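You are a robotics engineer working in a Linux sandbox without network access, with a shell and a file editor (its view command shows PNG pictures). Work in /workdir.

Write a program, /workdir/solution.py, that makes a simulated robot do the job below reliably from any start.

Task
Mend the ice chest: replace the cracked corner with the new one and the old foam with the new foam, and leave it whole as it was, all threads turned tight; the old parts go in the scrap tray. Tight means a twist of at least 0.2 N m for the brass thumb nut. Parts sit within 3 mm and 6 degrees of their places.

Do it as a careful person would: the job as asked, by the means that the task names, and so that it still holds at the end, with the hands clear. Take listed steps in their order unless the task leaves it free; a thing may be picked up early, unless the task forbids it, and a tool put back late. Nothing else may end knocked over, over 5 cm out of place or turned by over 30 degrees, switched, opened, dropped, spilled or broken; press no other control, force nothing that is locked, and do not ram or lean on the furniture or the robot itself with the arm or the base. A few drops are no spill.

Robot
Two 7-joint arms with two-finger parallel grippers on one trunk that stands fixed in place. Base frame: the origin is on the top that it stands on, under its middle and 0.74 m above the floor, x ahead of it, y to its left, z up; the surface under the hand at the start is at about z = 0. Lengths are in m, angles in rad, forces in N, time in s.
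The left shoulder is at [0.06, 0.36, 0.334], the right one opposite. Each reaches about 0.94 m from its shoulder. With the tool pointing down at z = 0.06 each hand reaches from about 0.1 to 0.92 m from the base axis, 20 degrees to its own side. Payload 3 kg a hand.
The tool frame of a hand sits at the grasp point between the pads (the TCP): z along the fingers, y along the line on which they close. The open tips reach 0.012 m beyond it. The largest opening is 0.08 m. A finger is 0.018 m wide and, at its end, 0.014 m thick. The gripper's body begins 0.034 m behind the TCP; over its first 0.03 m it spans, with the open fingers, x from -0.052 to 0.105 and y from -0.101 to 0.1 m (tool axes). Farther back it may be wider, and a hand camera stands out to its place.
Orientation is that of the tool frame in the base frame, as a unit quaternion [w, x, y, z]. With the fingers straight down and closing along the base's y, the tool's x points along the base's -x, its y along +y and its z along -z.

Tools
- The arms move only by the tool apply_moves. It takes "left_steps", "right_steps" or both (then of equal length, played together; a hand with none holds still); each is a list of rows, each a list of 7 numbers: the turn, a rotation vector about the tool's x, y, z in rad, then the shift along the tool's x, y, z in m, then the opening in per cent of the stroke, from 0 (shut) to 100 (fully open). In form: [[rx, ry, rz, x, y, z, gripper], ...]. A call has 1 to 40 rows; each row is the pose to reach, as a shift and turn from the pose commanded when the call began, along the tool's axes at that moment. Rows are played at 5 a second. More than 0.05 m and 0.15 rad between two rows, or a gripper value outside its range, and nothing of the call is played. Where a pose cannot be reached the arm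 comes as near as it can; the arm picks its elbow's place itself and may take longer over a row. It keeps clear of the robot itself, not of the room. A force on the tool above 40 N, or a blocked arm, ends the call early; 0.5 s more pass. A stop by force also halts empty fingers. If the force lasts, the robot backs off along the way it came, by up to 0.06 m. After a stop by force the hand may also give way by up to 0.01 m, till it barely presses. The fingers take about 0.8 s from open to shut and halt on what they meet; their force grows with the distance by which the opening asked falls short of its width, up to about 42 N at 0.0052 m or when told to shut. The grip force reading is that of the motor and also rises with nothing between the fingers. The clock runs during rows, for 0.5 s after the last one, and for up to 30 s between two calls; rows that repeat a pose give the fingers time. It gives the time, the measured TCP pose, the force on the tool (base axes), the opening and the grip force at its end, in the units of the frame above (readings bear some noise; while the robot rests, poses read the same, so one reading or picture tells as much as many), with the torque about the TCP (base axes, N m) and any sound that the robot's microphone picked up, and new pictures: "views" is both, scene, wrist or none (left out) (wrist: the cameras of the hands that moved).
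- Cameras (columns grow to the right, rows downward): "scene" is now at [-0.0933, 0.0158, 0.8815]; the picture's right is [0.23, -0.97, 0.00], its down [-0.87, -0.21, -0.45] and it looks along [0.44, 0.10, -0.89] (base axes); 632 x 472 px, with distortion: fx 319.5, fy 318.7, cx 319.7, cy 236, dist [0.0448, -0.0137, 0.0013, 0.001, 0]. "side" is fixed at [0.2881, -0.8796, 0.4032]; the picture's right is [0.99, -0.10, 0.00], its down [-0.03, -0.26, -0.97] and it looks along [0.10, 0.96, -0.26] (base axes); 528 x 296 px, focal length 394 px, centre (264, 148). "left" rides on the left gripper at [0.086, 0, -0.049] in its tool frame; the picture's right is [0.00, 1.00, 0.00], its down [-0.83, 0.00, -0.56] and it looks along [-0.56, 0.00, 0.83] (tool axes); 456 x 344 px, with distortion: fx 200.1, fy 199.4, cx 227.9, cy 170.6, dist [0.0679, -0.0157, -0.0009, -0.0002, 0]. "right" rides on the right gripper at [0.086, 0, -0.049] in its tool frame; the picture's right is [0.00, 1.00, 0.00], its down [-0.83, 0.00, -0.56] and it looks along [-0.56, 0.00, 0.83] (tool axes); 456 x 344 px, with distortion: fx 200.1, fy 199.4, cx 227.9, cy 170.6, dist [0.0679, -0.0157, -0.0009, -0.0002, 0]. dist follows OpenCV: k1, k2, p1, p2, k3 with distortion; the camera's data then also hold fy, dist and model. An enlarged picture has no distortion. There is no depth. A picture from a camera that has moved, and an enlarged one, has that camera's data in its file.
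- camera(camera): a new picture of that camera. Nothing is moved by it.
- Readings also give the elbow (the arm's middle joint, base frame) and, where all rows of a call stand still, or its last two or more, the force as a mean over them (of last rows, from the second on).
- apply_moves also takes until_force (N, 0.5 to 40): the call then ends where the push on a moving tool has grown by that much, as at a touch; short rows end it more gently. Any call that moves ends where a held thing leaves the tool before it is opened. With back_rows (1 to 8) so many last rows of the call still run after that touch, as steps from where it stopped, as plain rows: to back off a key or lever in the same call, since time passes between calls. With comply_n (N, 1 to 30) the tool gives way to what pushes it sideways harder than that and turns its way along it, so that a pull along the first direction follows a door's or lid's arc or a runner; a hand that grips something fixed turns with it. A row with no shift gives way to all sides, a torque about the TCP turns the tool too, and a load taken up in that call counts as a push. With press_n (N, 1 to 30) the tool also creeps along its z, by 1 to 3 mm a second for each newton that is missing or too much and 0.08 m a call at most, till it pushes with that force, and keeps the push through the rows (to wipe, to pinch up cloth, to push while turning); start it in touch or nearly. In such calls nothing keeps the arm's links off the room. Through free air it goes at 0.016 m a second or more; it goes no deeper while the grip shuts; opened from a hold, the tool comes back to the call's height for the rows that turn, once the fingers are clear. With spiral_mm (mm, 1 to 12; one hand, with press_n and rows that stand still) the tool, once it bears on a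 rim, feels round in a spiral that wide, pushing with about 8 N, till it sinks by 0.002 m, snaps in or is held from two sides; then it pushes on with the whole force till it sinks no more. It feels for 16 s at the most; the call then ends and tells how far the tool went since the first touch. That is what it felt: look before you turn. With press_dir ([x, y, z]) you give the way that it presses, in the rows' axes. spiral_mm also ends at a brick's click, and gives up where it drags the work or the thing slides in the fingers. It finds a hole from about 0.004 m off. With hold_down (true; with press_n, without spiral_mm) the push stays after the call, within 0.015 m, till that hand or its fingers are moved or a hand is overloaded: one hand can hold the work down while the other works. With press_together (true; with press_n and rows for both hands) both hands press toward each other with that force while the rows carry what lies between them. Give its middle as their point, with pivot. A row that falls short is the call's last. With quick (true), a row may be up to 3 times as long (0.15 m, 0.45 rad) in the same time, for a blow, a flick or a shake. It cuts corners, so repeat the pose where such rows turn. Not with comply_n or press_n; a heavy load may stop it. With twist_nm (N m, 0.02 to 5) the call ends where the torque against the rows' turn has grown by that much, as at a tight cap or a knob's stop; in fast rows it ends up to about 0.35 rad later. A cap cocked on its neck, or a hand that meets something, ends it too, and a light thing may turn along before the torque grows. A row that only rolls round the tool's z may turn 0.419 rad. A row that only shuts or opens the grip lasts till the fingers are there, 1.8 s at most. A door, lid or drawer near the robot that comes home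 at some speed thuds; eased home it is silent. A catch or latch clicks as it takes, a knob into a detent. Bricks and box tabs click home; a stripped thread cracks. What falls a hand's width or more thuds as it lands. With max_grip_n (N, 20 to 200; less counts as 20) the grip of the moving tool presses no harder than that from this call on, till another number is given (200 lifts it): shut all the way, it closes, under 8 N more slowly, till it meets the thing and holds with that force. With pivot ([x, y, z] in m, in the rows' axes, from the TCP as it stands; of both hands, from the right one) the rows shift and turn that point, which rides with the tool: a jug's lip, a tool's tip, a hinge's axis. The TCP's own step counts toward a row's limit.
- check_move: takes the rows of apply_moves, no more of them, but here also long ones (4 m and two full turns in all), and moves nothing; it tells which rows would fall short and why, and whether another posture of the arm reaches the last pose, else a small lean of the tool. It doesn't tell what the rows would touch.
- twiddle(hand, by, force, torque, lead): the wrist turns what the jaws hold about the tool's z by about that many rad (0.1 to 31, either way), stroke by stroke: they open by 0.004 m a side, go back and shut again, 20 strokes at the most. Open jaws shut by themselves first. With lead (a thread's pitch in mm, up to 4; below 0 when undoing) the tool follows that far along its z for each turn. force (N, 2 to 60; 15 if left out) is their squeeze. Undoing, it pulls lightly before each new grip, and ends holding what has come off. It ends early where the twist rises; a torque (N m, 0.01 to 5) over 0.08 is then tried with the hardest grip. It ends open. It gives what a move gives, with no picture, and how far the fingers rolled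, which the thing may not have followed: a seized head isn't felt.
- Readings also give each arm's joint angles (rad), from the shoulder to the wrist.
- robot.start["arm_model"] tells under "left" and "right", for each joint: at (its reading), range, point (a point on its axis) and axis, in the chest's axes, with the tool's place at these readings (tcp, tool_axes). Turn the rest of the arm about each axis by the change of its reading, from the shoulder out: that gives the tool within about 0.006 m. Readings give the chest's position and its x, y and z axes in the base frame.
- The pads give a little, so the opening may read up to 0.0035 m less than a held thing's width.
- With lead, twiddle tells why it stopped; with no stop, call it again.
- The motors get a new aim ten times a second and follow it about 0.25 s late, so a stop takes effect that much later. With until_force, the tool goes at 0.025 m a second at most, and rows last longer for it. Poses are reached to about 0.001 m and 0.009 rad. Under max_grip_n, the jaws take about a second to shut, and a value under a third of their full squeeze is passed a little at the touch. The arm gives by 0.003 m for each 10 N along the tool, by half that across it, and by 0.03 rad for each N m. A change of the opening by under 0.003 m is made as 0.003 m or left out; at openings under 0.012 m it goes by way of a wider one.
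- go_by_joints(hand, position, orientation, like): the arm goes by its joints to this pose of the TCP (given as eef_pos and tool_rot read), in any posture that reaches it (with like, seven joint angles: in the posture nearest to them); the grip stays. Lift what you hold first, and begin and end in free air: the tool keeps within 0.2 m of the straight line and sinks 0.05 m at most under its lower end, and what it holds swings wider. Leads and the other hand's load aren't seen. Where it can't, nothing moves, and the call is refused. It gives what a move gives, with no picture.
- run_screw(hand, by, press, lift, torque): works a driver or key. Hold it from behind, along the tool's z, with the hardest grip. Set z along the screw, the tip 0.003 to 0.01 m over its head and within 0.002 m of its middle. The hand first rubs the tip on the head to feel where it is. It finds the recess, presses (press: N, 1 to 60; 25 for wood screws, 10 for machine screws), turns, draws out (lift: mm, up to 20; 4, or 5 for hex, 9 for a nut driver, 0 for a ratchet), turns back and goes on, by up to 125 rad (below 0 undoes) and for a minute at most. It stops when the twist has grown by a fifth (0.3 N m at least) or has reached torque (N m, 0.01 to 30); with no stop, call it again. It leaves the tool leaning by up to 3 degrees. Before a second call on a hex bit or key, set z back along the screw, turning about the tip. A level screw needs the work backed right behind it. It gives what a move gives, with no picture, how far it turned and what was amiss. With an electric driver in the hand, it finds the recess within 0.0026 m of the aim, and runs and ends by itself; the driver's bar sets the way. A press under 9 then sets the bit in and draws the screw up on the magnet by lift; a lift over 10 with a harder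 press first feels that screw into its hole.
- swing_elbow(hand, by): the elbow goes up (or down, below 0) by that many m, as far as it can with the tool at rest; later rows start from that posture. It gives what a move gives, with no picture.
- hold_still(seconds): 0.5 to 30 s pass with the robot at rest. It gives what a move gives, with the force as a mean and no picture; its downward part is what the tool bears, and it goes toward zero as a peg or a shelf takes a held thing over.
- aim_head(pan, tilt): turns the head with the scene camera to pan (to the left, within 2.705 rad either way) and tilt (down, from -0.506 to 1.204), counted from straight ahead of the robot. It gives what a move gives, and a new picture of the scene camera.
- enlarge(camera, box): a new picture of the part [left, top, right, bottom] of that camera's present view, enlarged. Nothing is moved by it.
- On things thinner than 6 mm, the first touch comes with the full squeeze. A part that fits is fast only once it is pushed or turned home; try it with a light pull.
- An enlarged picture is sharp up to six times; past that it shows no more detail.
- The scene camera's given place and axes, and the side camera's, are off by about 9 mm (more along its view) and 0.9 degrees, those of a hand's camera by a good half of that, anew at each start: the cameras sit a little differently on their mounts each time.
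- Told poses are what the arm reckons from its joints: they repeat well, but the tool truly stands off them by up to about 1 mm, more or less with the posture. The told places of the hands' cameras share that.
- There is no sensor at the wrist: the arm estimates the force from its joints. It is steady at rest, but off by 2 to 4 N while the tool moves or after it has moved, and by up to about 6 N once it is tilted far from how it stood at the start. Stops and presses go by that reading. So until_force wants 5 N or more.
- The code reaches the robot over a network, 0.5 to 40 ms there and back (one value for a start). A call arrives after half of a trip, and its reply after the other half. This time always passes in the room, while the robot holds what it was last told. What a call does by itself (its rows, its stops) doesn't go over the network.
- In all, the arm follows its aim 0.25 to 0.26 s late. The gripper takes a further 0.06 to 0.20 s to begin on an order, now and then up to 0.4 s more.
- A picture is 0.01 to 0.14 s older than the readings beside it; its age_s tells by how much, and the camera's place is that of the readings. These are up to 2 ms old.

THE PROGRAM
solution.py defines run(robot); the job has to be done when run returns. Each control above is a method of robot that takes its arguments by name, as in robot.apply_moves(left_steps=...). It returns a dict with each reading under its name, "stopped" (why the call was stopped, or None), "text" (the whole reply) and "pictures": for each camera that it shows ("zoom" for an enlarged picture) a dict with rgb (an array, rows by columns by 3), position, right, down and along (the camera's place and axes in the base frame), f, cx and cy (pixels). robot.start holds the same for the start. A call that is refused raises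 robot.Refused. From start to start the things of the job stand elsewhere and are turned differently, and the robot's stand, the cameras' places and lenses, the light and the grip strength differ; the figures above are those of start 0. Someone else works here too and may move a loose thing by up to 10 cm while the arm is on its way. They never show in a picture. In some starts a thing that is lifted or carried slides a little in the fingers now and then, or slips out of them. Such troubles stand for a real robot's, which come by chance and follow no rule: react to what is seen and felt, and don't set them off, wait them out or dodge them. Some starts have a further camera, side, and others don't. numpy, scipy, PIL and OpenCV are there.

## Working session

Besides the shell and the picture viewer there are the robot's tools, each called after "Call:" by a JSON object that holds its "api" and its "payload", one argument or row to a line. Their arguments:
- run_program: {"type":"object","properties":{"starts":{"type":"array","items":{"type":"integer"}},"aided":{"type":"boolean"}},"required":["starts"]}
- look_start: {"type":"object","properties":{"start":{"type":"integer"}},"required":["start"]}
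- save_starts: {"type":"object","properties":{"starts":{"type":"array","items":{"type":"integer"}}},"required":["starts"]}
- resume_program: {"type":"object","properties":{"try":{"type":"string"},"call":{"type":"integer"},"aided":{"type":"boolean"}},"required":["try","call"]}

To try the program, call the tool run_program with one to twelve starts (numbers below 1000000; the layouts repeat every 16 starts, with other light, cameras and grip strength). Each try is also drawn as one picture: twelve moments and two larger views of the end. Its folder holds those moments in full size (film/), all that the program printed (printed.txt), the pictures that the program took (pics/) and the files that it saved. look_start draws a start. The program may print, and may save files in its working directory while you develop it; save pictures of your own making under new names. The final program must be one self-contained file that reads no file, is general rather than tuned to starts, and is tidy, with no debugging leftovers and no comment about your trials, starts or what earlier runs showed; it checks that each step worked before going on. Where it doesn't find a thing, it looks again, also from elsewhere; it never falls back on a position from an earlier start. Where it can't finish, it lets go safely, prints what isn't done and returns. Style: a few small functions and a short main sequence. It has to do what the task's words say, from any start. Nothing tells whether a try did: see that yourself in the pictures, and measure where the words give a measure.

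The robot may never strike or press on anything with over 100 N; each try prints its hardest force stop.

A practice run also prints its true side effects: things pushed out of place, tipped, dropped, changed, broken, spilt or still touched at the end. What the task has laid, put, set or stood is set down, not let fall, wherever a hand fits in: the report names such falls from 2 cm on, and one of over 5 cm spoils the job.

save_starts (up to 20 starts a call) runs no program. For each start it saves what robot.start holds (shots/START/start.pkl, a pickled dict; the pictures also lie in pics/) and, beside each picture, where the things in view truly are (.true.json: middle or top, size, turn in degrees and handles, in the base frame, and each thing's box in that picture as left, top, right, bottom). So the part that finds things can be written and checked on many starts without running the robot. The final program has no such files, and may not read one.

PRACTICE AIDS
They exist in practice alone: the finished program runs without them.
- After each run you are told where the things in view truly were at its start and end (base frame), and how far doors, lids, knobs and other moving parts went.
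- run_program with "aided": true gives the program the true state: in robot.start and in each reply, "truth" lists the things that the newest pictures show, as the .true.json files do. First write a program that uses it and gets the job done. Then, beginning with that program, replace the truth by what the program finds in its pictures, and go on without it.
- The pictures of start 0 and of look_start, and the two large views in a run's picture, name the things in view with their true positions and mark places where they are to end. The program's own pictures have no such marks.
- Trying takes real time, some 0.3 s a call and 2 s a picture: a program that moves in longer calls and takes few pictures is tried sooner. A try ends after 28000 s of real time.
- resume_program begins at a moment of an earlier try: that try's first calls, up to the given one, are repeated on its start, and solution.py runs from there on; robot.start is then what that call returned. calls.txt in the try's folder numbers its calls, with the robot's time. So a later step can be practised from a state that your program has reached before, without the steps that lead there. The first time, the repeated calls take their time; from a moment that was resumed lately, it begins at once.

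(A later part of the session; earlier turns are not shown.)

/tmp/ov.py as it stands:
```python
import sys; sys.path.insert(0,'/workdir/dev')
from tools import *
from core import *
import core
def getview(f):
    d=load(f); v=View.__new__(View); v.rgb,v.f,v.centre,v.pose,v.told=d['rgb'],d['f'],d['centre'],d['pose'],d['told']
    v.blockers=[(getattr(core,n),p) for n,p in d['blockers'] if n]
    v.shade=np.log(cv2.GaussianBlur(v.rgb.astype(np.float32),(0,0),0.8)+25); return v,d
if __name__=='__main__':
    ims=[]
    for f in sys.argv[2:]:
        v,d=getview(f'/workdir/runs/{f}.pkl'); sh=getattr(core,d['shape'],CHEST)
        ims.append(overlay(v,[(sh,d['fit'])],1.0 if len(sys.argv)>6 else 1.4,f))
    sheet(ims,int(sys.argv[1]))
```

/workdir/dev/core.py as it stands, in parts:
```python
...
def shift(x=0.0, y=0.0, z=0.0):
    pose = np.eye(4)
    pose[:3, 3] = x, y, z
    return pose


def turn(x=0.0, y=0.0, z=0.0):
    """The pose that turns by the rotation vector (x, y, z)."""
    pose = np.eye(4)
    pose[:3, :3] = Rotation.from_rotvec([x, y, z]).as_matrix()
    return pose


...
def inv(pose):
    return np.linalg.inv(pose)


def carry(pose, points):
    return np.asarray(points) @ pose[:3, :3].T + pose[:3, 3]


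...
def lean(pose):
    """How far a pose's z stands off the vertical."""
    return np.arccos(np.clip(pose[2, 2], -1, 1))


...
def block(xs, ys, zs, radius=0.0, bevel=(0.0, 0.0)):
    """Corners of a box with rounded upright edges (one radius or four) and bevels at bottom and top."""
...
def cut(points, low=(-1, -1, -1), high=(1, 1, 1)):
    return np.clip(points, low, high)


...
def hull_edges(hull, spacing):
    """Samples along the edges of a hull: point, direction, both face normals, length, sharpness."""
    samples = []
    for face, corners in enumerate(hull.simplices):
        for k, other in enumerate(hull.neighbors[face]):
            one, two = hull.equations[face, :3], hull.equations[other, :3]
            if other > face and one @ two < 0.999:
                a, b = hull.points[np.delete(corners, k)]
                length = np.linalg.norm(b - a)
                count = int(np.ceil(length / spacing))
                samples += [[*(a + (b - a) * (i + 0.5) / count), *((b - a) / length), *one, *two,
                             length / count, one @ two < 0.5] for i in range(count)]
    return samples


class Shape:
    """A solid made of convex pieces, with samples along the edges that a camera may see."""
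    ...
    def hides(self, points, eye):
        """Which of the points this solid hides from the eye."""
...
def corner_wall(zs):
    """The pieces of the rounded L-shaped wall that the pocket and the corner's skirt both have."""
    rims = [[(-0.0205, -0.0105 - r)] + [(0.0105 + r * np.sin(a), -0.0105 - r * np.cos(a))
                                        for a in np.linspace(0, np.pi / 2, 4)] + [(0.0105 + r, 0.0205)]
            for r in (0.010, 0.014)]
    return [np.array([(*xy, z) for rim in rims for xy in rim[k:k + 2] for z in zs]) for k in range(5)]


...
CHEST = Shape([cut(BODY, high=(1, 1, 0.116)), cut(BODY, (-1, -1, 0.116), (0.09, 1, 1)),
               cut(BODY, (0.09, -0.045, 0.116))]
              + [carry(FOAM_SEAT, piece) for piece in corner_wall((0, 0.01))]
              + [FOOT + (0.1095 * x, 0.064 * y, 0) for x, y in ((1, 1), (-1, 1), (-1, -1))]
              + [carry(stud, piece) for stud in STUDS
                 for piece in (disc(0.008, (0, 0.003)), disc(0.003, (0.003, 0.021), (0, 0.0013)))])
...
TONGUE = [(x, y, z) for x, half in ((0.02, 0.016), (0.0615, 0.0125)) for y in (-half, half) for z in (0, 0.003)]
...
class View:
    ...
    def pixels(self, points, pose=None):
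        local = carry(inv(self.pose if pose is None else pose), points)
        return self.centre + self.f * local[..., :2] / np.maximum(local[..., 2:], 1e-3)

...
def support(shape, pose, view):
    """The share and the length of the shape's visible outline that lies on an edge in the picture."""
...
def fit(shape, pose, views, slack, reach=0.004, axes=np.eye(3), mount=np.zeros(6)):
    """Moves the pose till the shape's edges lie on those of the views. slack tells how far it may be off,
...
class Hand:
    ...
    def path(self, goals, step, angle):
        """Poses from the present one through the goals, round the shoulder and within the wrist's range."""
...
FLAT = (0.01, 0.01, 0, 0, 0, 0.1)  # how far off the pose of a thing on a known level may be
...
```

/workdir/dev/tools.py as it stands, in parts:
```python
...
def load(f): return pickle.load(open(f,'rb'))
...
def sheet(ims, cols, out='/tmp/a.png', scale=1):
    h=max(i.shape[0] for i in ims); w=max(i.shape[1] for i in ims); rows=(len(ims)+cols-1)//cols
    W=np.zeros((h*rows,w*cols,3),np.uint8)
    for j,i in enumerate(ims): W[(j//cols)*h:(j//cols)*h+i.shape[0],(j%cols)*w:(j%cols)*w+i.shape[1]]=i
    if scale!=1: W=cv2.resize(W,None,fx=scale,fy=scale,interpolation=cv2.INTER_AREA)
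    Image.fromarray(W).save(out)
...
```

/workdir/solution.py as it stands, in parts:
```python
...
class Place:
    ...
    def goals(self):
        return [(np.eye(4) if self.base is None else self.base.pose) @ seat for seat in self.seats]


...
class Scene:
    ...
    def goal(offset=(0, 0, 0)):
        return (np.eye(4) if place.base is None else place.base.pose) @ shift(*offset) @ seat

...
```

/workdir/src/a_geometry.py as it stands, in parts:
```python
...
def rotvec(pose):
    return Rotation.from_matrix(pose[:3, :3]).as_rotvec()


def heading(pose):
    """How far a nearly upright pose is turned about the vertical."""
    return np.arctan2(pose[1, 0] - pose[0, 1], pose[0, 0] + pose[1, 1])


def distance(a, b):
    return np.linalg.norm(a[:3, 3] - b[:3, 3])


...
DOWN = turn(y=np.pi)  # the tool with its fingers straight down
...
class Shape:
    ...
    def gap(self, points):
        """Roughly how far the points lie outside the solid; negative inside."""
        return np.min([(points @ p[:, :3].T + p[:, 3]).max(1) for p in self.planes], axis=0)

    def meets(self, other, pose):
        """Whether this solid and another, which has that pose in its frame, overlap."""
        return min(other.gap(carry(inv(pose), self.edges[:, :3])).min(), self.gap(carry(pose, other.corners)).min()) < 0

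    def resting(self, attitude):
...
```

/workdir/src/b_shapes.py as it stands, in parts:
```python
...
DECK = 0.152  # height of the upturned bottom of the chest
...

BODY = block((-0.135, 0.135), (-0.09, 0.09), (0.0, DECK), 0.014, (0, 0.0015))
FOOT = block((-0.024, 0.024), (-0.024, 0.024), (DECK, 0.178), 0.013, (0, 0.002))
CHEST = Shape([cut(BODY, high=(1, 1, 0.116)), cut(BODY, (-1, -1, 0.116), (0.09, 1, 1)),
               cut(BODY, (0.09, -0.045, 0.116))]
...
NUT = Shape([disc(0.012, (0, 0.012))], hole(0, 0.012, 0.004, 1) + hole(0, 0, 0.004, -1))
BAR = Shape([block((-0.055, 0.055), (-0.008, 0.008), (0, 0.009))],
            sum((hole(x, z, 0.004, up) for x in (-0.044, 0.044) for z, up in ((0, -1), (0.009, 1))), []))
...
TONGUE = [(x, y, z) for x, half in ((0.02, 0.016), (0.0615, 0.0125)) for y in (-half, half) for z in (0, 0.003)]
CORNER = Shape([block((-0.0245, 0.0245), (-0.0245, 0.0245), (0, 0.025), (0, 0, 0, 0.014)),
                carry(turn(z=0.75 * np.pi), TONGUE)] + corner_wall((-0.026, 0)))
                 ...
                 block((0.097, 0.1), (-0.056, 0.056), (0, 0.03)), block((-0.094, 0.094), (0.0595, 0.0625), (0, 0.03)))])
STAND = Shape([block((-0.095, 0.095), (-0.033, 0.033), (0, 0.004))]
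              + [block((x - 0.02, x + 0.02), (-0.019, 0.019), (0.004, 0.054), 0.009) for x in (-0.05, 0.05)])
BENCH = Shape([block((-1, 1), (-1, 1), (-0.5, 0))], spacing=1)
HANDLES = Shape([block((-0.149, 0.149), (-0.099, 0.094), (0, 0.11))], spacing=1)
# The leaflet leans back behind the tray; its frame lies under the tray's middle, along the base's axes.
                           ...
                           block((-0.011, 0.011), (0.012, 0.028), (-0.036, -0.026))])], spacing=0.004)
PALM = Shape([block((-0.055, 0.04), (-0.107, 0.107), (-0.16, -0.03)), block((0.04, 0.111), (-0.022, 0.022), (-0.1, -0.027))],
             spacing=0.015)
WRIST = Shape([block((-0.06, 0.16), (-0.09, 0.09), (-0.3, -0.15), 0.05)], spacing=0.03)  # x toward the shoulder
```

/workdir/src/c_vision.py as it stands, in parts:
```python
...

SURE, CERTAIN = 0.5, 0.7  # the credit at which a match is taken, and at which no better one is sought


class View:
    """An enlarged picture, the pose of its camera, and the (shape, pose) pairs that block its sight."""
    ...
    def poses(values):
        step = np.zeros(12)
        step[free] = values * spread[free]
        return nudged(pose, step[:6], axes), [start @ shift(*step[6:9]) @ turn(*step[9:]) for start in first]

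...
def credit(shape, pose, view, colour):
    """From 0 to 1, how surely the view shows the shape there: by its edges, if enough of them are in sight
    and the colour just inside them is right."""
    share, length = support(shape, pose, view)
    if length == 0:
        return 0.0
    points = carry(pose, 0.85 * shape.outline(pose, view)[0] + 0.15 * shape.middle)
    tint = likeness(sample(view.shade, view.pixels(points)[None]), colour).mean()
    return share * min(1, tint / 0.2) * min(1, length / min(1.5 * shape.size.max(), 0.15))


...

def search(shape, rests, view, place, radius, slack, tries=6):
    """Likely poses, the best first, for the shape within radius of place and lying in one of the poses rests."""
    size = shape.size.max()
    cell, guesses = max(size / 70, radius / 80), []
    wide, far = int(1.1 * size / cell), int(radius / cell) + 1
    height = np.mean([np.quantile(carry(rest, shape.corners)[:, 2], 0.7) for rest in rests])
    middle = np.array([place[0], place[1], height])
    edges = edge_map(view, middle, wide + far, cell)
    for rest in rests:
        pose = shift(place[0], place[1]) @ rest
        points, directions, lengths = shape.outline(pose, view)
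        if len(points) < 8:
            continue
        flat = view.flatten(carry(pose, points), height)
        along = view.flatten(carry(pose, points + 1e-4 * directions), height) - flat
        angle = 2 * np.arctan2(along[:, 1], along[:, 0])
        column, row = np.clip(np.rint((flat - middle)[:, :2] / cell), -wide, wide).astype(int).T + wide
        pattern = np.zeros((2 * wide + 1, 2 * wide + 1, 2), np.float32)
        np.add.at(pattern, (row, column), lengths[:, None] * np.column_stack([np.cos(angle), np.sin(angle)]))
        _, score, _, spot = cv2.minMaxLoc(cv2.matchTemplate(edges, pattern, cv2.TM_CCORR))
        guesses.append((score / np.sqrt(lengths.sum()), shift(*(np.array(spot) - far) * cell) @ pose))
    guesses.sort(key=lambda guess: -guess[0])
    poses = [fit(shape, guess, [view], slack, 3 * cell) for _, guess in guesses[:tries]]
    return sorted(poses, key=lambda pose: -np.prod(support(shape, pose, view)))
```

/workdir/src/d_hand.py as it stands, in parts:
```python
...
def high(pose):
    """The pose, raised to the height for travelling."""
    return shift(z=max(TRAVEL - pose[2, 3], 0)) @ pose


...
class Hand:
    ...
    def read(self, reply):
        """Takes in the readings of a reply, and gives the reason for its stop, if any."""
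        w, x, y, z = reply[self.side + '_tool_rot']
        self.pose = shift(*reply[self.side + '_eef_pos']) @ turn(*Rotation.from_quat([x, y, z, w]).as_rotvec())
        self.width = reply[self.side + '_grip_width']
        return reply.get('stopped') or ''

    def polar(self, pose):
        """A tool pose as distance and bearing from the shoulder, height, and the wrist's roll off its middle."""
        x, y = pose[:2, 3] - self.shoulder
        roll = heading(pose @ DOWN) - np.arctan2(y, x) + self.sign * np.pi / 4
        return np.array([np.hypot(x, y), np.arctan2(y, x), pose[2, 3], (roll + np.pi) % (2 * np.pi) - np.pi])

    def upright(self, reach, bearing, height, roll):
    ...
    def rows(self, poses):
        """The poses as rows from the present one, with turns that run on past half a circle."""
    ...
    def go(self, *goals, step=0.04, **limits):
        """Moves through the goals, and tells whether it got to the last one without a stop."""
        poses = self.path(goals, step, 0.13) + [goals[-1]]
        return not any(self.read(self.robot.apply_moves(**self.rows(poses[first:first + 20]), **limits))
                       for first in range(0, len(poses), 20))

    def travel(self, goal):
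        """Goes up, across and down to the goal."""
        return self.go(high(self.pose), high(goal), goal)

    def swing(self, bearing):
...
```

View /tmp/a.png

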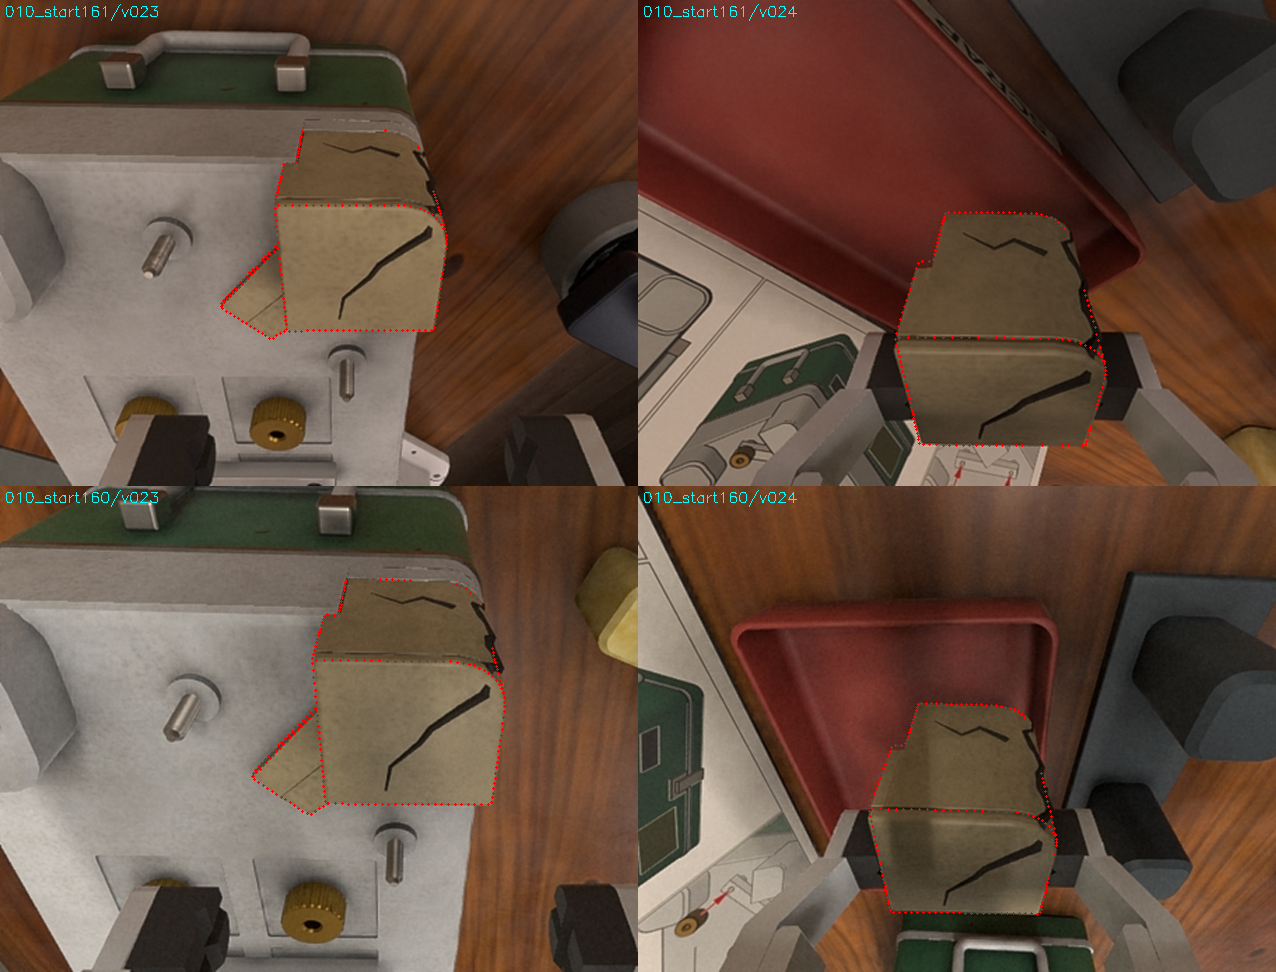

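```bash
cd /workdir && cat > /tmp/cb.py <<'EOF'
import sys; sys.path.insert(0,'/tmp')
from ov import *
import inspect
fs=['010_start161/v023','010_start160/v023','010_start161/v024','010_start160/v024','010_start161/v027','010_start160/v029','010_start161/v010','010_start160/v010']
V=[getview(f'/workdir/runs/{f}.pkl') for f in fs]
src=inspect.getsource(core.hull_edges)
for sharp in (0.5,0.75):
  exec(src.replace('one @ two < 0.5',f'one @ two < {sharp}'),core.__dict__)
  for bev in (0,0.001,0.0015,0.002):
    S=Shape([block((-0.0245, 0.0245), (-0.0245, 0.0245), (0, 0.025), (0, 0, 0, 0.014),(0,bev)),carry(turn(z=0.75 * np.pi), TONGUE)] + corner_wall((-0.026, 0)))
    o=''
    for v,d in V:
        T=fit(S,d['fit'],[v],(0.004,0.004,0.004,0.1,0.1,0.05),0.003); o+=f' z{T[2,3]*1000:.1f} l{np.degrees(lean(T)):.1f} s{support(S,T,v)[0]:.2f} |'
    print(sharp,bev,o)
EOF
python /tmp/cb.py
```

```text
0.5 0  z151.2 l1.4 s0.87 | z151.8 l0.8 s0.89 | z69.8 l3.9 s0.82 | z69.6 l3.5 s0.87 | z30.4 l21.9 s0.95 | z23.2 l18.6 s0.92 | z26.2 l21.6 s0.84 | z23.8 l21.0 s0.90 |
0.5 0.001  z152.1 l2.1 s0.86 | z153.0 l1.5 s0.88 | z71.5 l1.1 s0.92 | z71.0 l0.7 s0.94 | z30.8 l22.7 s0.97 | z23.7 l19.3 s0.90 | z28.6 l22.4 s0.84 | z27.0 l20.8 s0.92 |
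0.5 0.0015  z152.6 l2.4 s0.85 | z153.5 l1.9 s0.88 | z71.9 l1.5 s0.93 | z71.5 l0.7 s0.94 | z31.1 l22.9 s0.96 | z24.1 l19.4 s0.88 | z29.9 l22.8 s0.84 | z27.4 l20.9 s0.91 |
0.5 0.002  z153.2 l2.7 s0.85 | z154.1 l2.3 s0.87 | z72.3 l1.8 s0.91 | z71.9 l0.8 s0.92 | z31.4 l23.0 s0.96 | z24.7 l19.6 s0.91 | z31.1 l23.3 s0.84 | z27.7 l21.0 s0.91 |
0.75 0  z151.2 l1.4 s0.87 | z151.8 l0.8 s0.89 | z69.8 l3.9 s0.82 | z69.6 l3.5 s0.87 | z30.4 l21.9 s0.95 | z23.2 l18.6 s0.92 | z26.2 l21.6 s0.84 | z23.8 l21.0 s0.90 |
0.75 0.001  z152.9 l0.4 s0.80 | z153.3 l0.2 s0.81 | z70.6 l3.4 s0.72 | z70.6 l3.5 s0.78 | z34.9 l22.5 s0.92 | z30.3 l14.0 s0.89 | z30.7 l22.2 s0.71 | z27.1 l21.3 s0.75 |
0.75 0.0015  z153.7 l1.0 s0.76 | z153.9 l0.7 s0.78 | z71.1 l2.7 s0.73 | z71.1 l2.6 s0.74 | z35.2 l22.7 s0.87 | z34.8 l23.5 s0.80 | z32.6 l22.2 s0.71 | z26.6 l21.4 s0.71 |
0.75 0.002  z154.1 l0.9 s0.70 | z154.4 l1.0 s0.74 | z71.2 l2.8 s0.70 | z71.2 l2.8 s0.70 | z35.2 l23.0 s0.83 | z33.6 l16.2 s0.78 | z33.9 l22.5 s0.66 | z26.1 l21.5 s0.67 |
```

```bash
cd /workdir && grep -E ' v[0-9]+ (WHOLE)' runs/010_start161/log.txt | cut -c1-130; python - <<'EOF'
from PIL import Image
import numpy as np,sys
sys.path.insert(0,'/workdir/dev')
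from tools import *
sheet([np.array(Image.open(f'/workdir/runs/010_start161/v{n:03d}.jpg')) for n in (13,17,21,34)],2,scale=1.4)
EOF
```

```text
[  20.9]    v1 WHOLE credit 0.40 share 0.40 len 0.992 tint 0.42 [132 129 118] (318.7,-434.5,0.0) yaw 134.5 lean 0.0
[  20.9]    v2 WHOLE credit 0.76 share 0.76 len 1.891 tint 0.51 [160 161 153] (218.0,139.3,0.0) yaw -58.8 lean 0.0
[ 264.2]    v13 WHOLE credit 0.90 share 0.90 len 0.991 tint 0.59 [128 116 107] (219.3,126.7,0.0) yaw -58.7 lean 0.0
[ 481.3]    v17 WHOLE credit 0.89 share 0.89 len 1.041 tint 0.52 [119 108 100] (219.6,125.4,0.0) yaw -58.8 lean 0.0
[ 501.8]    v21 WHOLE credit 0.83 share 0.83 len 0.687 tint 0.35 [89 80 73] (219.9,125.8,0.0) yaw -58.9 lean 0.0
[ 577.0]    v34 WHOLE credit 0.80 share 0.80 len 1.127 tint 0.37 [113  98  79] (217.1,125.8,0.0) yaw -58.7 lean 0.0
[ 608.5]    v37 WHOLE credit 0.88 share 0.88 len 2.125 tint 0.76 [159 146 136] (219.2,126.4,0.0) yaw -58.7 lean 0.0
```

View /tmp/a.png

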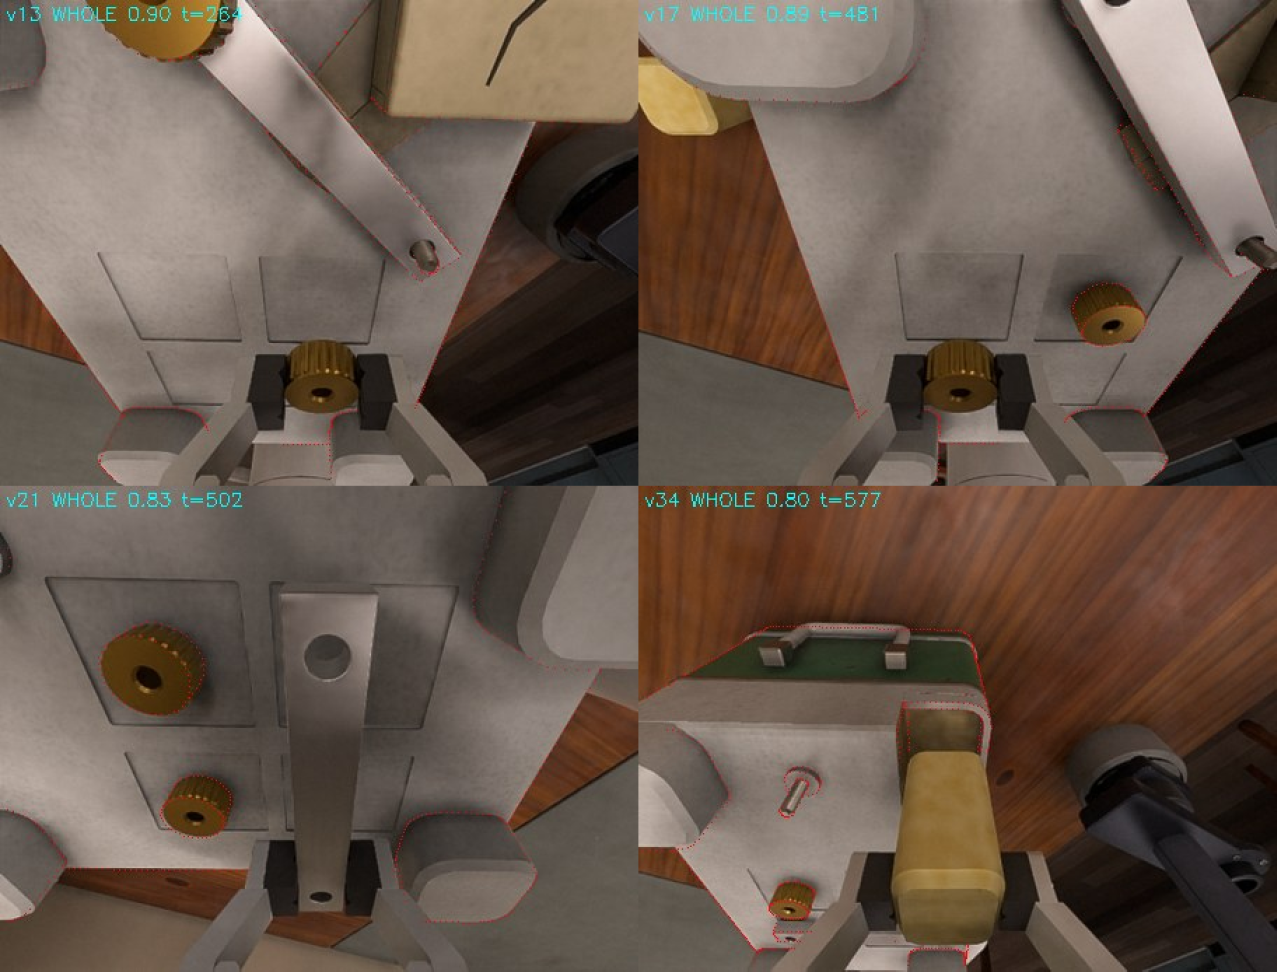

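```bash
cd /workdir && python - <<'EOF'
import json,glob
t=json.load(open(glob.glob('shots/1/pics/*scene.true.json')[0]))
for x in (t if isinstance(t,list) else t['things']): print(x)
EOF
grep -h truth runs/005_start0/solution.py runs/00[34]_start0/solution.py | head -5; python /tmp/pl.py 2>&1 | cut -c1-200
```

```text
{'name': 'ice chest', 'centre': [0.218, 0.125, 0.089], 'size': [0.294, 0.187, 0.177], 'yaw': -59.0, 'tilt': 0, 'foot_top_z': [0.0, 0.177], 'box': [246, 188, 344, 280]}
{'name': 'new corner', 'centre': [0.18, -0.26, 0.016], 'size': [0.077, 0.077, 0.051], 'yaw': 101.0, 'tilt': 22, 'foot_top_z': [-0.028, 0.06], 'box': [393, 256, 416, 278]}
{'name': 'new foam', 'centre': [0.42, 0.169, 0.028], 'size': [0.04, 0.04, 0.056], 'yaw': 121.0, 'tilt': 0, 'foot_top_z': [0.0, 0.056], 'box': [290, 185, 303, 202]}
{'name': 'clamp bar', 'centre': [0.233, 0.047, 0.16], 'size': [0.11, 0.016, 0.009], 'yaw': -14.0, 'tilt': 0, 'foot_top_z': [0.155, 0.164], 'box': [313, 216, 328, 243]}
{'name': 'brass thumb nut', 'centre': [0.191, 0.058, 0.17], 'size': [0.025, 0.025, 0.012], 'yaw': -59.0, 'tilt': 0, 'foot_top_z': [0.164, 0.176], 'box': [313, 233, 320, 242]}
{'name': 'brass thumb nut', 'centre': [0.276, 0.036, 0.17], 'size': [0.025, 0.025, 0.012], 'yaw': -59.0, 'tilt': 0, 'foot_top_z': [0.164, 0.176], 'box': [323, 209, 331, 218]}
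{'name': 'cracked corner', 'centre': [0.226, 0.017, 0.152], 'size': [0.077, 0.077, 0.051], 'yaw': -59.0, 'tilt': 0, 'foot_top_z': [0.126, 0.177], 'box': [317, 220, 347, 245]}
{'name': 'corner scrap', 'top': [0.443, -0.232, 0.004], 'size': [0.194, 0.119], 'yaw': -87.0}
{'name': 'chest leaflet', 'centre': [0.637, -0.188, 0.133], 'size': [0.42, 0.193, 0.265], 'yaw': -90.0, 'tilt': 0, 'foot_top_z': [0.0, 0.265], 'box': [336, 92, 474, 188]}
{'name': 'scrap tray', 'centre': [0.443, -0.232, 0.015], 'size': [0.2, 0.125, 0.03], 'yaw': -87.0, 'tilt': 0, 'foot_top_z': [0.0, 0.03], 'box': [373, 185, 428, 219]}
        pickle.dump(dict(pic=pic,p=s.p,R=s.R,w=s.w,truth=r.get('truth')), open(name+'.pkl','wb'))
    t=r.get('truth') or []
def ptruth(r):
        a.jaws(0.036); a.go(a.cp+[0,0,0.06]); ptruth(a.snap(f'n{i}_put'))
    a.go(a.cp+[0,0,0.05],step=0.01,until_force=10); a.show('bar up'); ptruth(a.snap('bar3',b,0.07));a.snap('bar3s',b+[0,0,0.02],0.06,'side')
 0 |mb nut R0 |mb nut R0 |mp bar R0 |corner R0 |d foam R0 |w foam R15 |corner R22 |mp bar R0 |mb nut R0 |mb nut R0 1s
 1 |mb nut R0 |mb nut R0 |mp bar R0 |corner R0 |d foam R0 |w foam R0 |corner L22>(0.43,-0.04) R0 |mp bar R0 |mb nut R0 |mb nut R0 2s
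 2 |mb nut R0 |mb nut R0 |mp bar R0 |corner R0 |d foam R0 |w foam R0 |corner R0 |mp bar R0 |mb nut R0 |mb nut R0 1s
 3 |mb nut R0 |mb nut R0 |mp bar R0 |corner R0 |d foam R0 |w foam R15 |corner R0 |mp bar R0 |mb nut R0 |mb nut R0 1s
 4 |mb nut R0 |mb nut R0 |mp bar R0 |corner R0 |d foam R0 |w foam R15 |corner R15 |mp bar R0 |mb nut R0 |mb nut R0 1s
 5 |mb nut R0 |mb nut R0 |mp bar R0 |corner R0 |d foam R0 |w foam R0 |corner R0 |mp bar R0 |mb nut R0 |mb nut R0 1s
 6 |mb nut R0 |mb nut R0 |mp bar R0 |corner R0 |d foam R0 |w foam R15 |corner R0 |mp bar R0 |mb nut R0 |mb nut R0 1s
 7 |mb nut R0 |mb nut R0 |mp bar R0 |corner R0 |d foam R0 |w foam L30>(0.27,-0.02) R0 |corner R22 |mp bar R0 |mb nut R0 |mb nut R0 1s
 8 |mb nut R0 |mb nut R0 |mp bar R0 |corner R0 |d foam R0 |w foam R0 |corner R33 |mp bar R0 |mb nut R0 |mb nut R0 1s
 9 |mb nut R0 |mb nut R0 |mp bar R0 |corner R0 |d foam R0 |w foam R0 |corner R0 |mp bar R0 |mb nut R0 |mb nut R0 1s
10 |mb nut R0 |mb nut R0 |mp bar R0 |corner R0 |d foam R0 |w foam R0 |corner R22 |mp bar R0 |mb nut R0 |mb nut R0 1s
11 |mb nut R0 |mb nut R0 |mp bar R0 |corner R0 |d foam R0 |w foam R0 |corner R0 |mp bar R0 |mb nut R0 |mb nut R0 1s
12 |mb nut R0 |mb nut R0 |mp bar R0 |corner R0 |d foam R0 |w foam R0 |corner R22 |mp bar R0 |mb nut R0 |mb nut R0 1s
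13 |mb nut R0 |mb nut R0 |mp bar R0 |corner R0 |d foam R0 |w foam R15 |corner L15>(0.16,-0.05) R0 |mp bar R0 |mb nut R0 |mb nut R0 2s
14 |mb nut R0 |mb nut R0 |mp bar R0 |corner R0 |d foam R0 |w foam R0 |corner R22 |mp bar R0 |mb nut R0 |mb nut R0 1s
15 |mb nut R0 |mb nut R0 |mp bar R0 |corner R0 |d foam R0 |w foam L15>(0.39,0.10) R0 |corner R22 |mp bar R0 |mb nut R0 |mb nut R0 1s
```

```bash
cd /workdir && cat > /tmp/band.py <<'EOF'
import sys; sys.path.insert(0,'/tmp')
from ov import *
ims=[]
for f in ('010_start161/v034','010_start161/v037','010_start160/v031','010_start162/v014'):
    v,d=getview(f'/workdir/runs/{f}.pkl'); T=d['fit']
    im=cv2.resize(v.rgb,None,fx=1.4,fy=1.4,interpolation=cv2.INTER_CUBIC)
    for z,c in ((0.112,(255,0,0)),(0.0,(0,0,255))):
        P=np.array([(x,y,z) for x in np.arange(-.12,.121,.01) for y in (-.09,.09)]+[(x,y,z) for y in np.arange(-.08,.081,.01) for x in (-.135,.135)])
        P=P[~CHEST.hides(P,carry(inv(T),v.eye))]
        for u,w in (v.pixels(carry(T,P))+.5)*1.4-.5: cv2.circle(im,(int(round(u)),int(round(w))),1,c,-1)
    ims.append(im)
sheet(ims,2)
EOF
python /tmp/band.py
```

```text
(no output)
```

View /tmp/a.png

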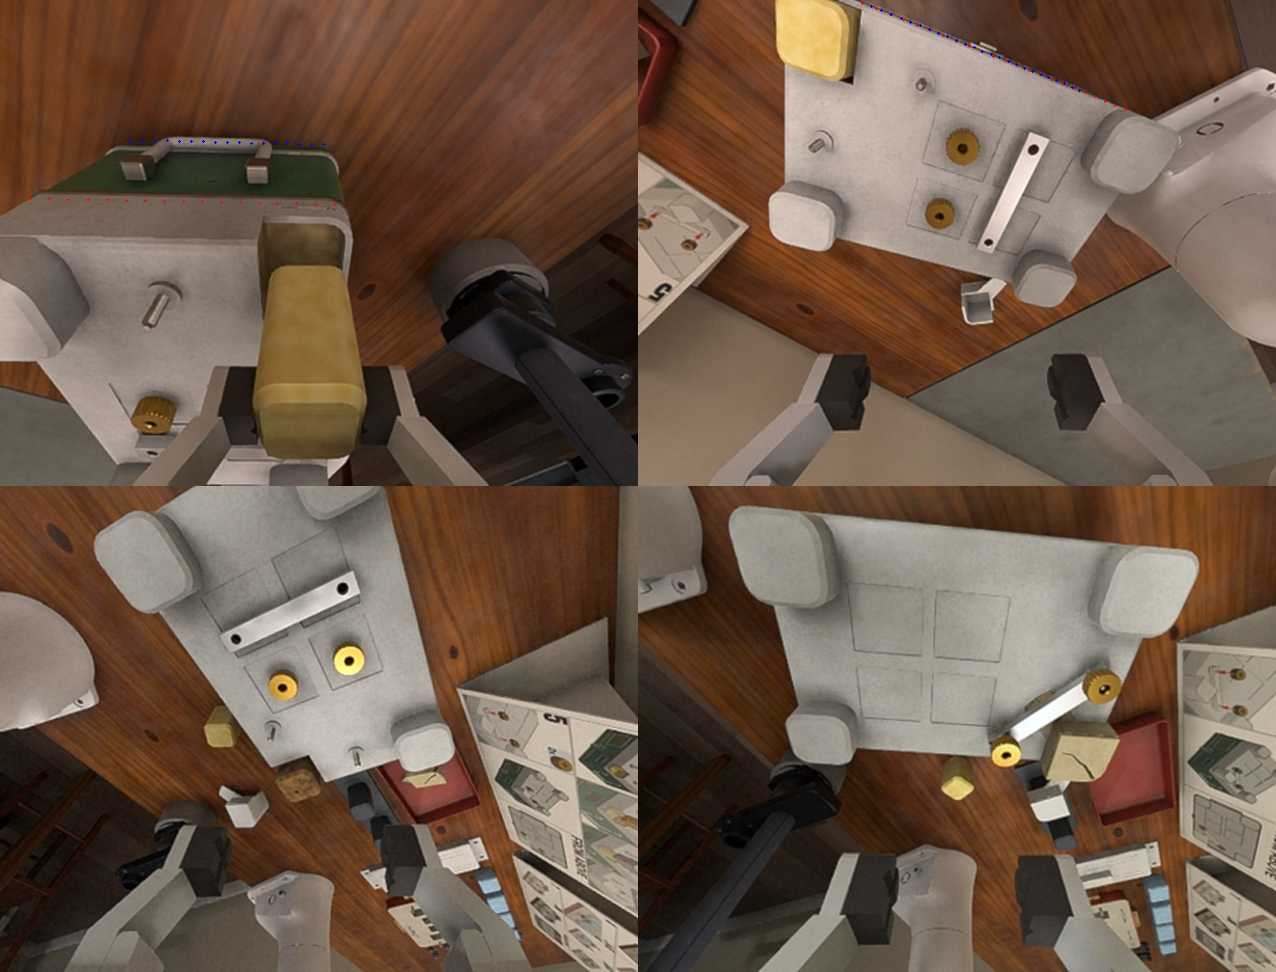

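```bash
cd /workdir && python /tmp/ov.py 2 010_start160/v005 010_start162/v006 010_start167/v004 010_start160/v027
```

```text
(no output)
```

View /tmp/a.png

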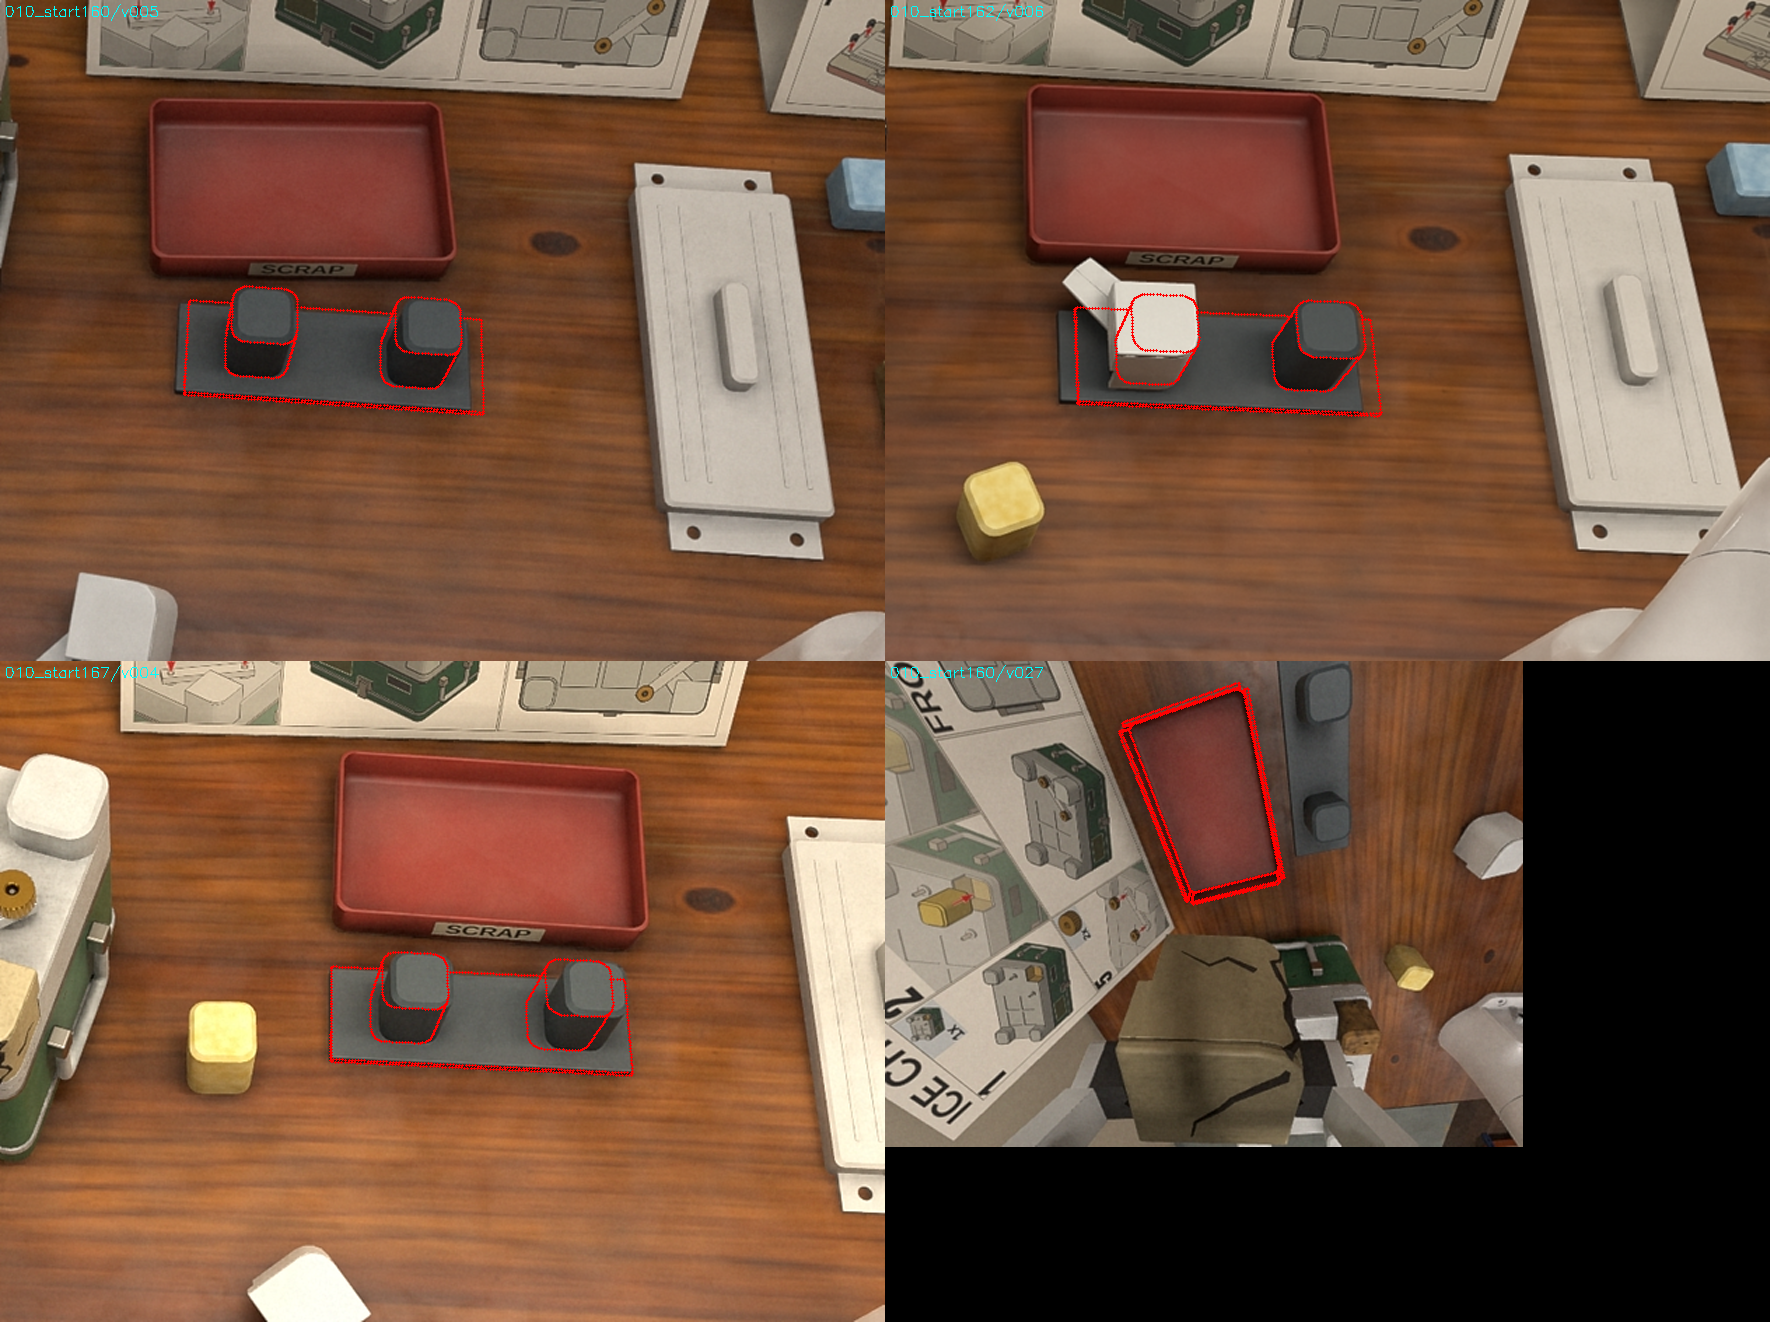

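```bash
cd /workdir && cat > /tmp/st.py <<'EOF'
import sys; sys.path.insert(0,'/tmp')
from ov import *
V=[getview(f'/workdir/runs/{f}.pkl') for f in ('010_start160/v005','010_start161/v006','010_start167/v004','010_start162/v006')]
def mk(p): 
    L,W,off,sep,w,h,oy=p
    return Shape([block((-L,L),(-W,W),(0,0.004))]+[block((x-w,x+w),(oy-w,oy+w),(0.004,h),0.008,(0,0.002)) for x in (off-sep,off+sep)],spacing=0.003)
def score(p):
    S=mk(p); r=[]
    for v,d in V:
        T=shift(*d['fit'][:3,3])@turn(z=-np.pi/2)
        r.append(max(support(S,fit(S,shift(y=dy)@T,[v],FLAT,0.005),v)[0] for dy in (0,0.007)))
    return np.mean(r),r
p=np.array([.095,.033,.007,.05,.018,.054,0]); best=score(p); print(p,best)
for step in (0.002,0.001):
    for k in range(7):
        for s in (1,-1):
            while True:
                q=p.copy(); q[k]+=s*step; sc=score(q)
                if sc[0]>best[0]: p,best=q,sc
                else: break
    print(p,best)
for f in ('010_start161/v034','010_start161/v002'):
    v,d=getview(f'/workdir/runs/{f}.pkl'); o=f
    for z in (0,0.106,0.108,0.109,0.110,0.112):
        S=Shape([cut(CHEST.pieces[0],(-1,-1,z))]+CHEST.pieces[1:]); T=fit(S,d['fit'],[v],FLAT,0.003); o+=f' | {z} {support(S,T,v)[0]:.3f} {T[0,3]*1000:.1f},{T[1,3]*1000:.1f}'
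    print(o)
EOF
python /tmp/st.py
```

```text
[0.095 0.033 0.007 0.05  0.018 0.054 0.   ] (np.float64(0.5897115100961516), [np.float64(0.6505559584278287), np.float64(0.552990797922092), np.float64(0.6291691453357326), np.float64(0.5261301386989533)])
[0.097 0.031 0.007 0.052 0.018 0.058 0.   ] (np.float64(0.6946508227127411), [np.float64(0.6767659505029754), np.float64(0.7549590875683653), np.float64(0.7124919681799508), np.float64(0.6343862845996732)])
[0.097 0.032 0.007 0.052 0.018 0.058 0.   ] (np.float64(0.759257568195846), [np.float64(0.7464466165938878), np.float64(0.8138725267551948), np.float64(0.796126884841421), np.float64(0.6805842445928801)])
010_start161/v034 | 0 0.799 217.1,125.9 | 0.106 0.912 217.4,125.6 | 0.108 0.898 217.6,125.1 | 0.109 0.880 217.9,124.6 | 0.11 0.845 218.2,124.0 | 0.112 0.782 217.3,125.7
010_start161/v002 | 0 0.650 218.0,139.5 | 0.106 0.689 217.8,139.2 | 0.108 0.676 217.6,139.0 | 0.109 0.665 217.4,138.9 | 0.11 0.651 217.3,138.9 | 0.112 0.618 217.2,138.8
```

```bash
cd /workdir && cp -r src /tmp/src_v1 && python - <<'EOF'
import re
def sub(f, a, b):
    s=open(f).read(); assert s.count(a)==1,(f,a,s.count(a)); open(f,'w').write(s.replace(a,b))
A,B,C,D='src/a_geometry.py','src/b_shapes.py','src/c_vision.py','src/d_hand.py'
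sub(A,'''def distance(a, b):
    return np.linalg.norm(a[:3, 3] - b[:3, 3])
''','''def near(a, b, distance, angle=np.pi):
    """Whether two poses differ by no more than this."""
    return np.linalg.norm(a[:3, 3] - b[:3, 3]) <= distance and np.linalg.norm(rotvec(inv(a) @ b)) <= angle
''')
sub(A,'''    def meets(self, other, pose):
        """Whether this solid and another, which has that pose in its frame, overlap."""
        return min(other.gap(carry(inv(pose), self.edges[:, :3])).min(), self.gap(carry(pose, other.corners)).min()) < 0
''','''    def meets(self, other, pose, margin):
        """Whether another solid, which has that pose in this one's frame, comes within the margin of it."""
        own = carry(inv(pose), self.edges[:, :3])
        if (abs(own.clip(own.min(0), own.max(0)).mean(0) - other.middle) > 9).any():
            return False
        return min(other.gap(own).min(), self.gap(carry(pose, other.corners)).min()) < margin
''')
sub(A,'''        if (abs(own.clip(own.min(0), own.max(0)).mean(0) - other.middle) > 9).any():
            return False
''','''        if (abs(other.middle.clip(own.min(0), own.max(0)) - other.middle) > other.size / 2 + margin).any():
            return False
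''')
sub(B,"BODY = block((-0.135, 0.135), (-0.09, 0.09), (0.0, DECK), 0.014, (0, 0.0015))","BAND = block((-0.135, 0.135), (-0.09, 0.09), (0.106, DECK), 0.014, (0, 0.0015))")
s=open(B).read().replace('cut(BODY','cut(BAND'); open(B,'w').write(s)
sub(B,"(-0.008, 0.008), (0, 0.009))]","(-0.0078, 0.0078), (0, 0.009))]")
sub(B,"(0, 0.025), (0, 0, 0, 0.014)),","(0, 0.025), (0, 0, 0, 0.014), (0, 0.001)),")
sub(B,'''STAND = Shape([block((-0.095, 0.095), (-0.033, 0.033), (0, 0.004))]
              + [block((x - 0.02, x + 0.02), (-0.019, 0.019), (0.004, 0.054), 0.009) for x in (-0.05, 0.05)])''','''POST = block((-0.018, 0.018), (-0.018, 0.018), (0.004, 0.058), 0.008, (0, 0.002))
STAND = Shape([block((-0.097, 0.097), (-0.032, 0.032), (0, 0.004)), POST + (0.059, 0, 0), POST - (0.045, 0, 0)])''')
sub(B,"HANDLES = Shape([block((-0.149, 0.149), (-0.099, 0.094), (0, 0.11))], spacing=1)","BODY = Shape([block((-0.149, 0.149), (-0.099, 0.094), (0, 0.106))], spacing=1)  # of the chest, with its handles")
sub(B,'''PALM = Shape([block((-0.055, 0.04), (-0.107, 0.107), (-0.16, -0.03)), block((0.04, 0.111), (-0.022, 0.022), (-0.1, -0.027))],
             spacing=0.015)''','''PALM = Shape([block((-0.055, 0.04), (-0.107, 0.107), (-0.16, -0.03)),
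              block((0.04, 0.111), (-0.022, 0.022), (-0.1, -0.027))], spacing=0.015)''')
sub(C,'''SURE, CERTAIN = 0.5, 0.7  # the credit at which a match is taken, and at which no better one is sought


''','''# How far off a pose may be, along and about x, y and z: that of a thing on a known level, of one that
# may be leaning on something, and (in the tool's axes) of one between the pads.
FLAT = (0.01, 0.01, 0, 0, 0, 0.1)
ASKEW = (0.01, 0.01, 0.008, 0.25, 0.25, 0.1)
IN_HAND = (0.004, 0.0005, 0.004, 0.01, 0.15, 0.01)


''')
sub(C,"min(1, tint / 0.2)","min(1, tint / 0.12)")
sub(C,'def search(shape, rests, view, place, radius, slack, tries=6):','def search(shape, rests, view, place, radius):')
sub(C,"poses = [fit(shape, guess, [view], slack, 3 * cell) for _, guess in guesses[:tries]]","poses = [fit(shape, guess, [view], FLAT, 3 * cell) for _, guess in guesses[:6]]")
sub(D,'''        self.width = reply[self.side + '_grip_width']
''','''        self.width = reply[self.side + '_grip_width']
        self.roll = self.sign * (reply[self.side + '_joint angles'][6] + np.pi / 4)
''')
sub(D,'''        roll = heading(pose @ DOWN) - np.arctan2(y, x) + self.sign * np.pi / 4
        return np.array([np.hypot(x, y), np.arctan2(y, x), pose[2, 3], (roll + np.pi) % (2 * np.pi) - np.pi])
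''','''        roll, least = heading(pose @ DOWN) - np.arctan2(y, x) + self.sign * np.pi / 4, self.roll / 7 - np.pi
        return np.array([np.hypot(x, y), np.arctan2(y, x), pose[2, 3], (roll - least) % (2 * np.pi) + least])
''')
sub(D,'''        poses = self.path(goals, step, 0.13) + [goals[-1]]
        return not any(self.read(self.robot.apply_moves(**self.rows(poses[first:first + 20]), **limits))
                       for first in range(0, len(poses), 20))

    def travel(self, goal):
        """Goes up, across and down to the goal."""
        return self.go(high(self.pose), high(goal), goal)
''','''        poses = self.path(goals, step, 0.125) + [goals[-1]]
        for batch in (poses[first:first + 20] for first in range(0, len(poses), 20)):
            stop = self.read(self.robot.apply_moves(**self.rows(batch), **limits))
            if stop or not near(self.pose, batch[-1], 0.006, 0.025):
                return False
        return True

    def travel(self, goal):
        """Goes up, across and down to the goal, or straight to one that is near by."""
        if near(self.pose, goal, 0.06, 0.2):
            return self.go(goal)
        return self.go(high(self.pose), high(goal), goal)
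''')
EOF
python - <<'EOF'
import pickle
s=pickle.load(open('/workdir/shots/0/start.pkl','rb')); print([k for k in s])
EOF
grep -n "joint" /workdir/runs/00[348]*/solution.py | head -5
```

```text
['stopped', 'text', 't', 'left_eef_pos', 'left_tool_rot', 'left_wrist_force', 'left_torque', 'left_grip_width', 'left_grip_force', 'left_joint angles', 'left_elbow', 'right_eef_pos', 'right_tool_rot', 'right_wrist_force', 'right_torque', 'right_grip_width', 'right_grip_force', 'right_joint angles', 'right_elbow', 'chest position', 'chest axes', 'head pan, tilt', 'pictures', 'arm_model']
/workdir/runs/003_start0/solution.py:24:    def q(s): return np.array(s.r[s.side+'_joint angles'])
/workdir/runs/004_start0/solution.py:24:    def q(s): return np.array(s.r[s.side+'_joint angles'])
/workdir/runs/008_start1/solution.py:451:            self.reply = self.robot.go_by_joints(
/workdir/runs/008_start1/solution.py:477:        h.swing(b); P('swing',h.side,b,h.reply['t'],h.reply['stopped'],h.reply[h.side+'_joint angles'])
/workdir/runs/008_start1/solution.py:492:        R.go(R.upright(r,b,0.25,0)); P('at',R.pose[:3,3],R.reply['stopped'],R.reply['right_joint angles'])
```

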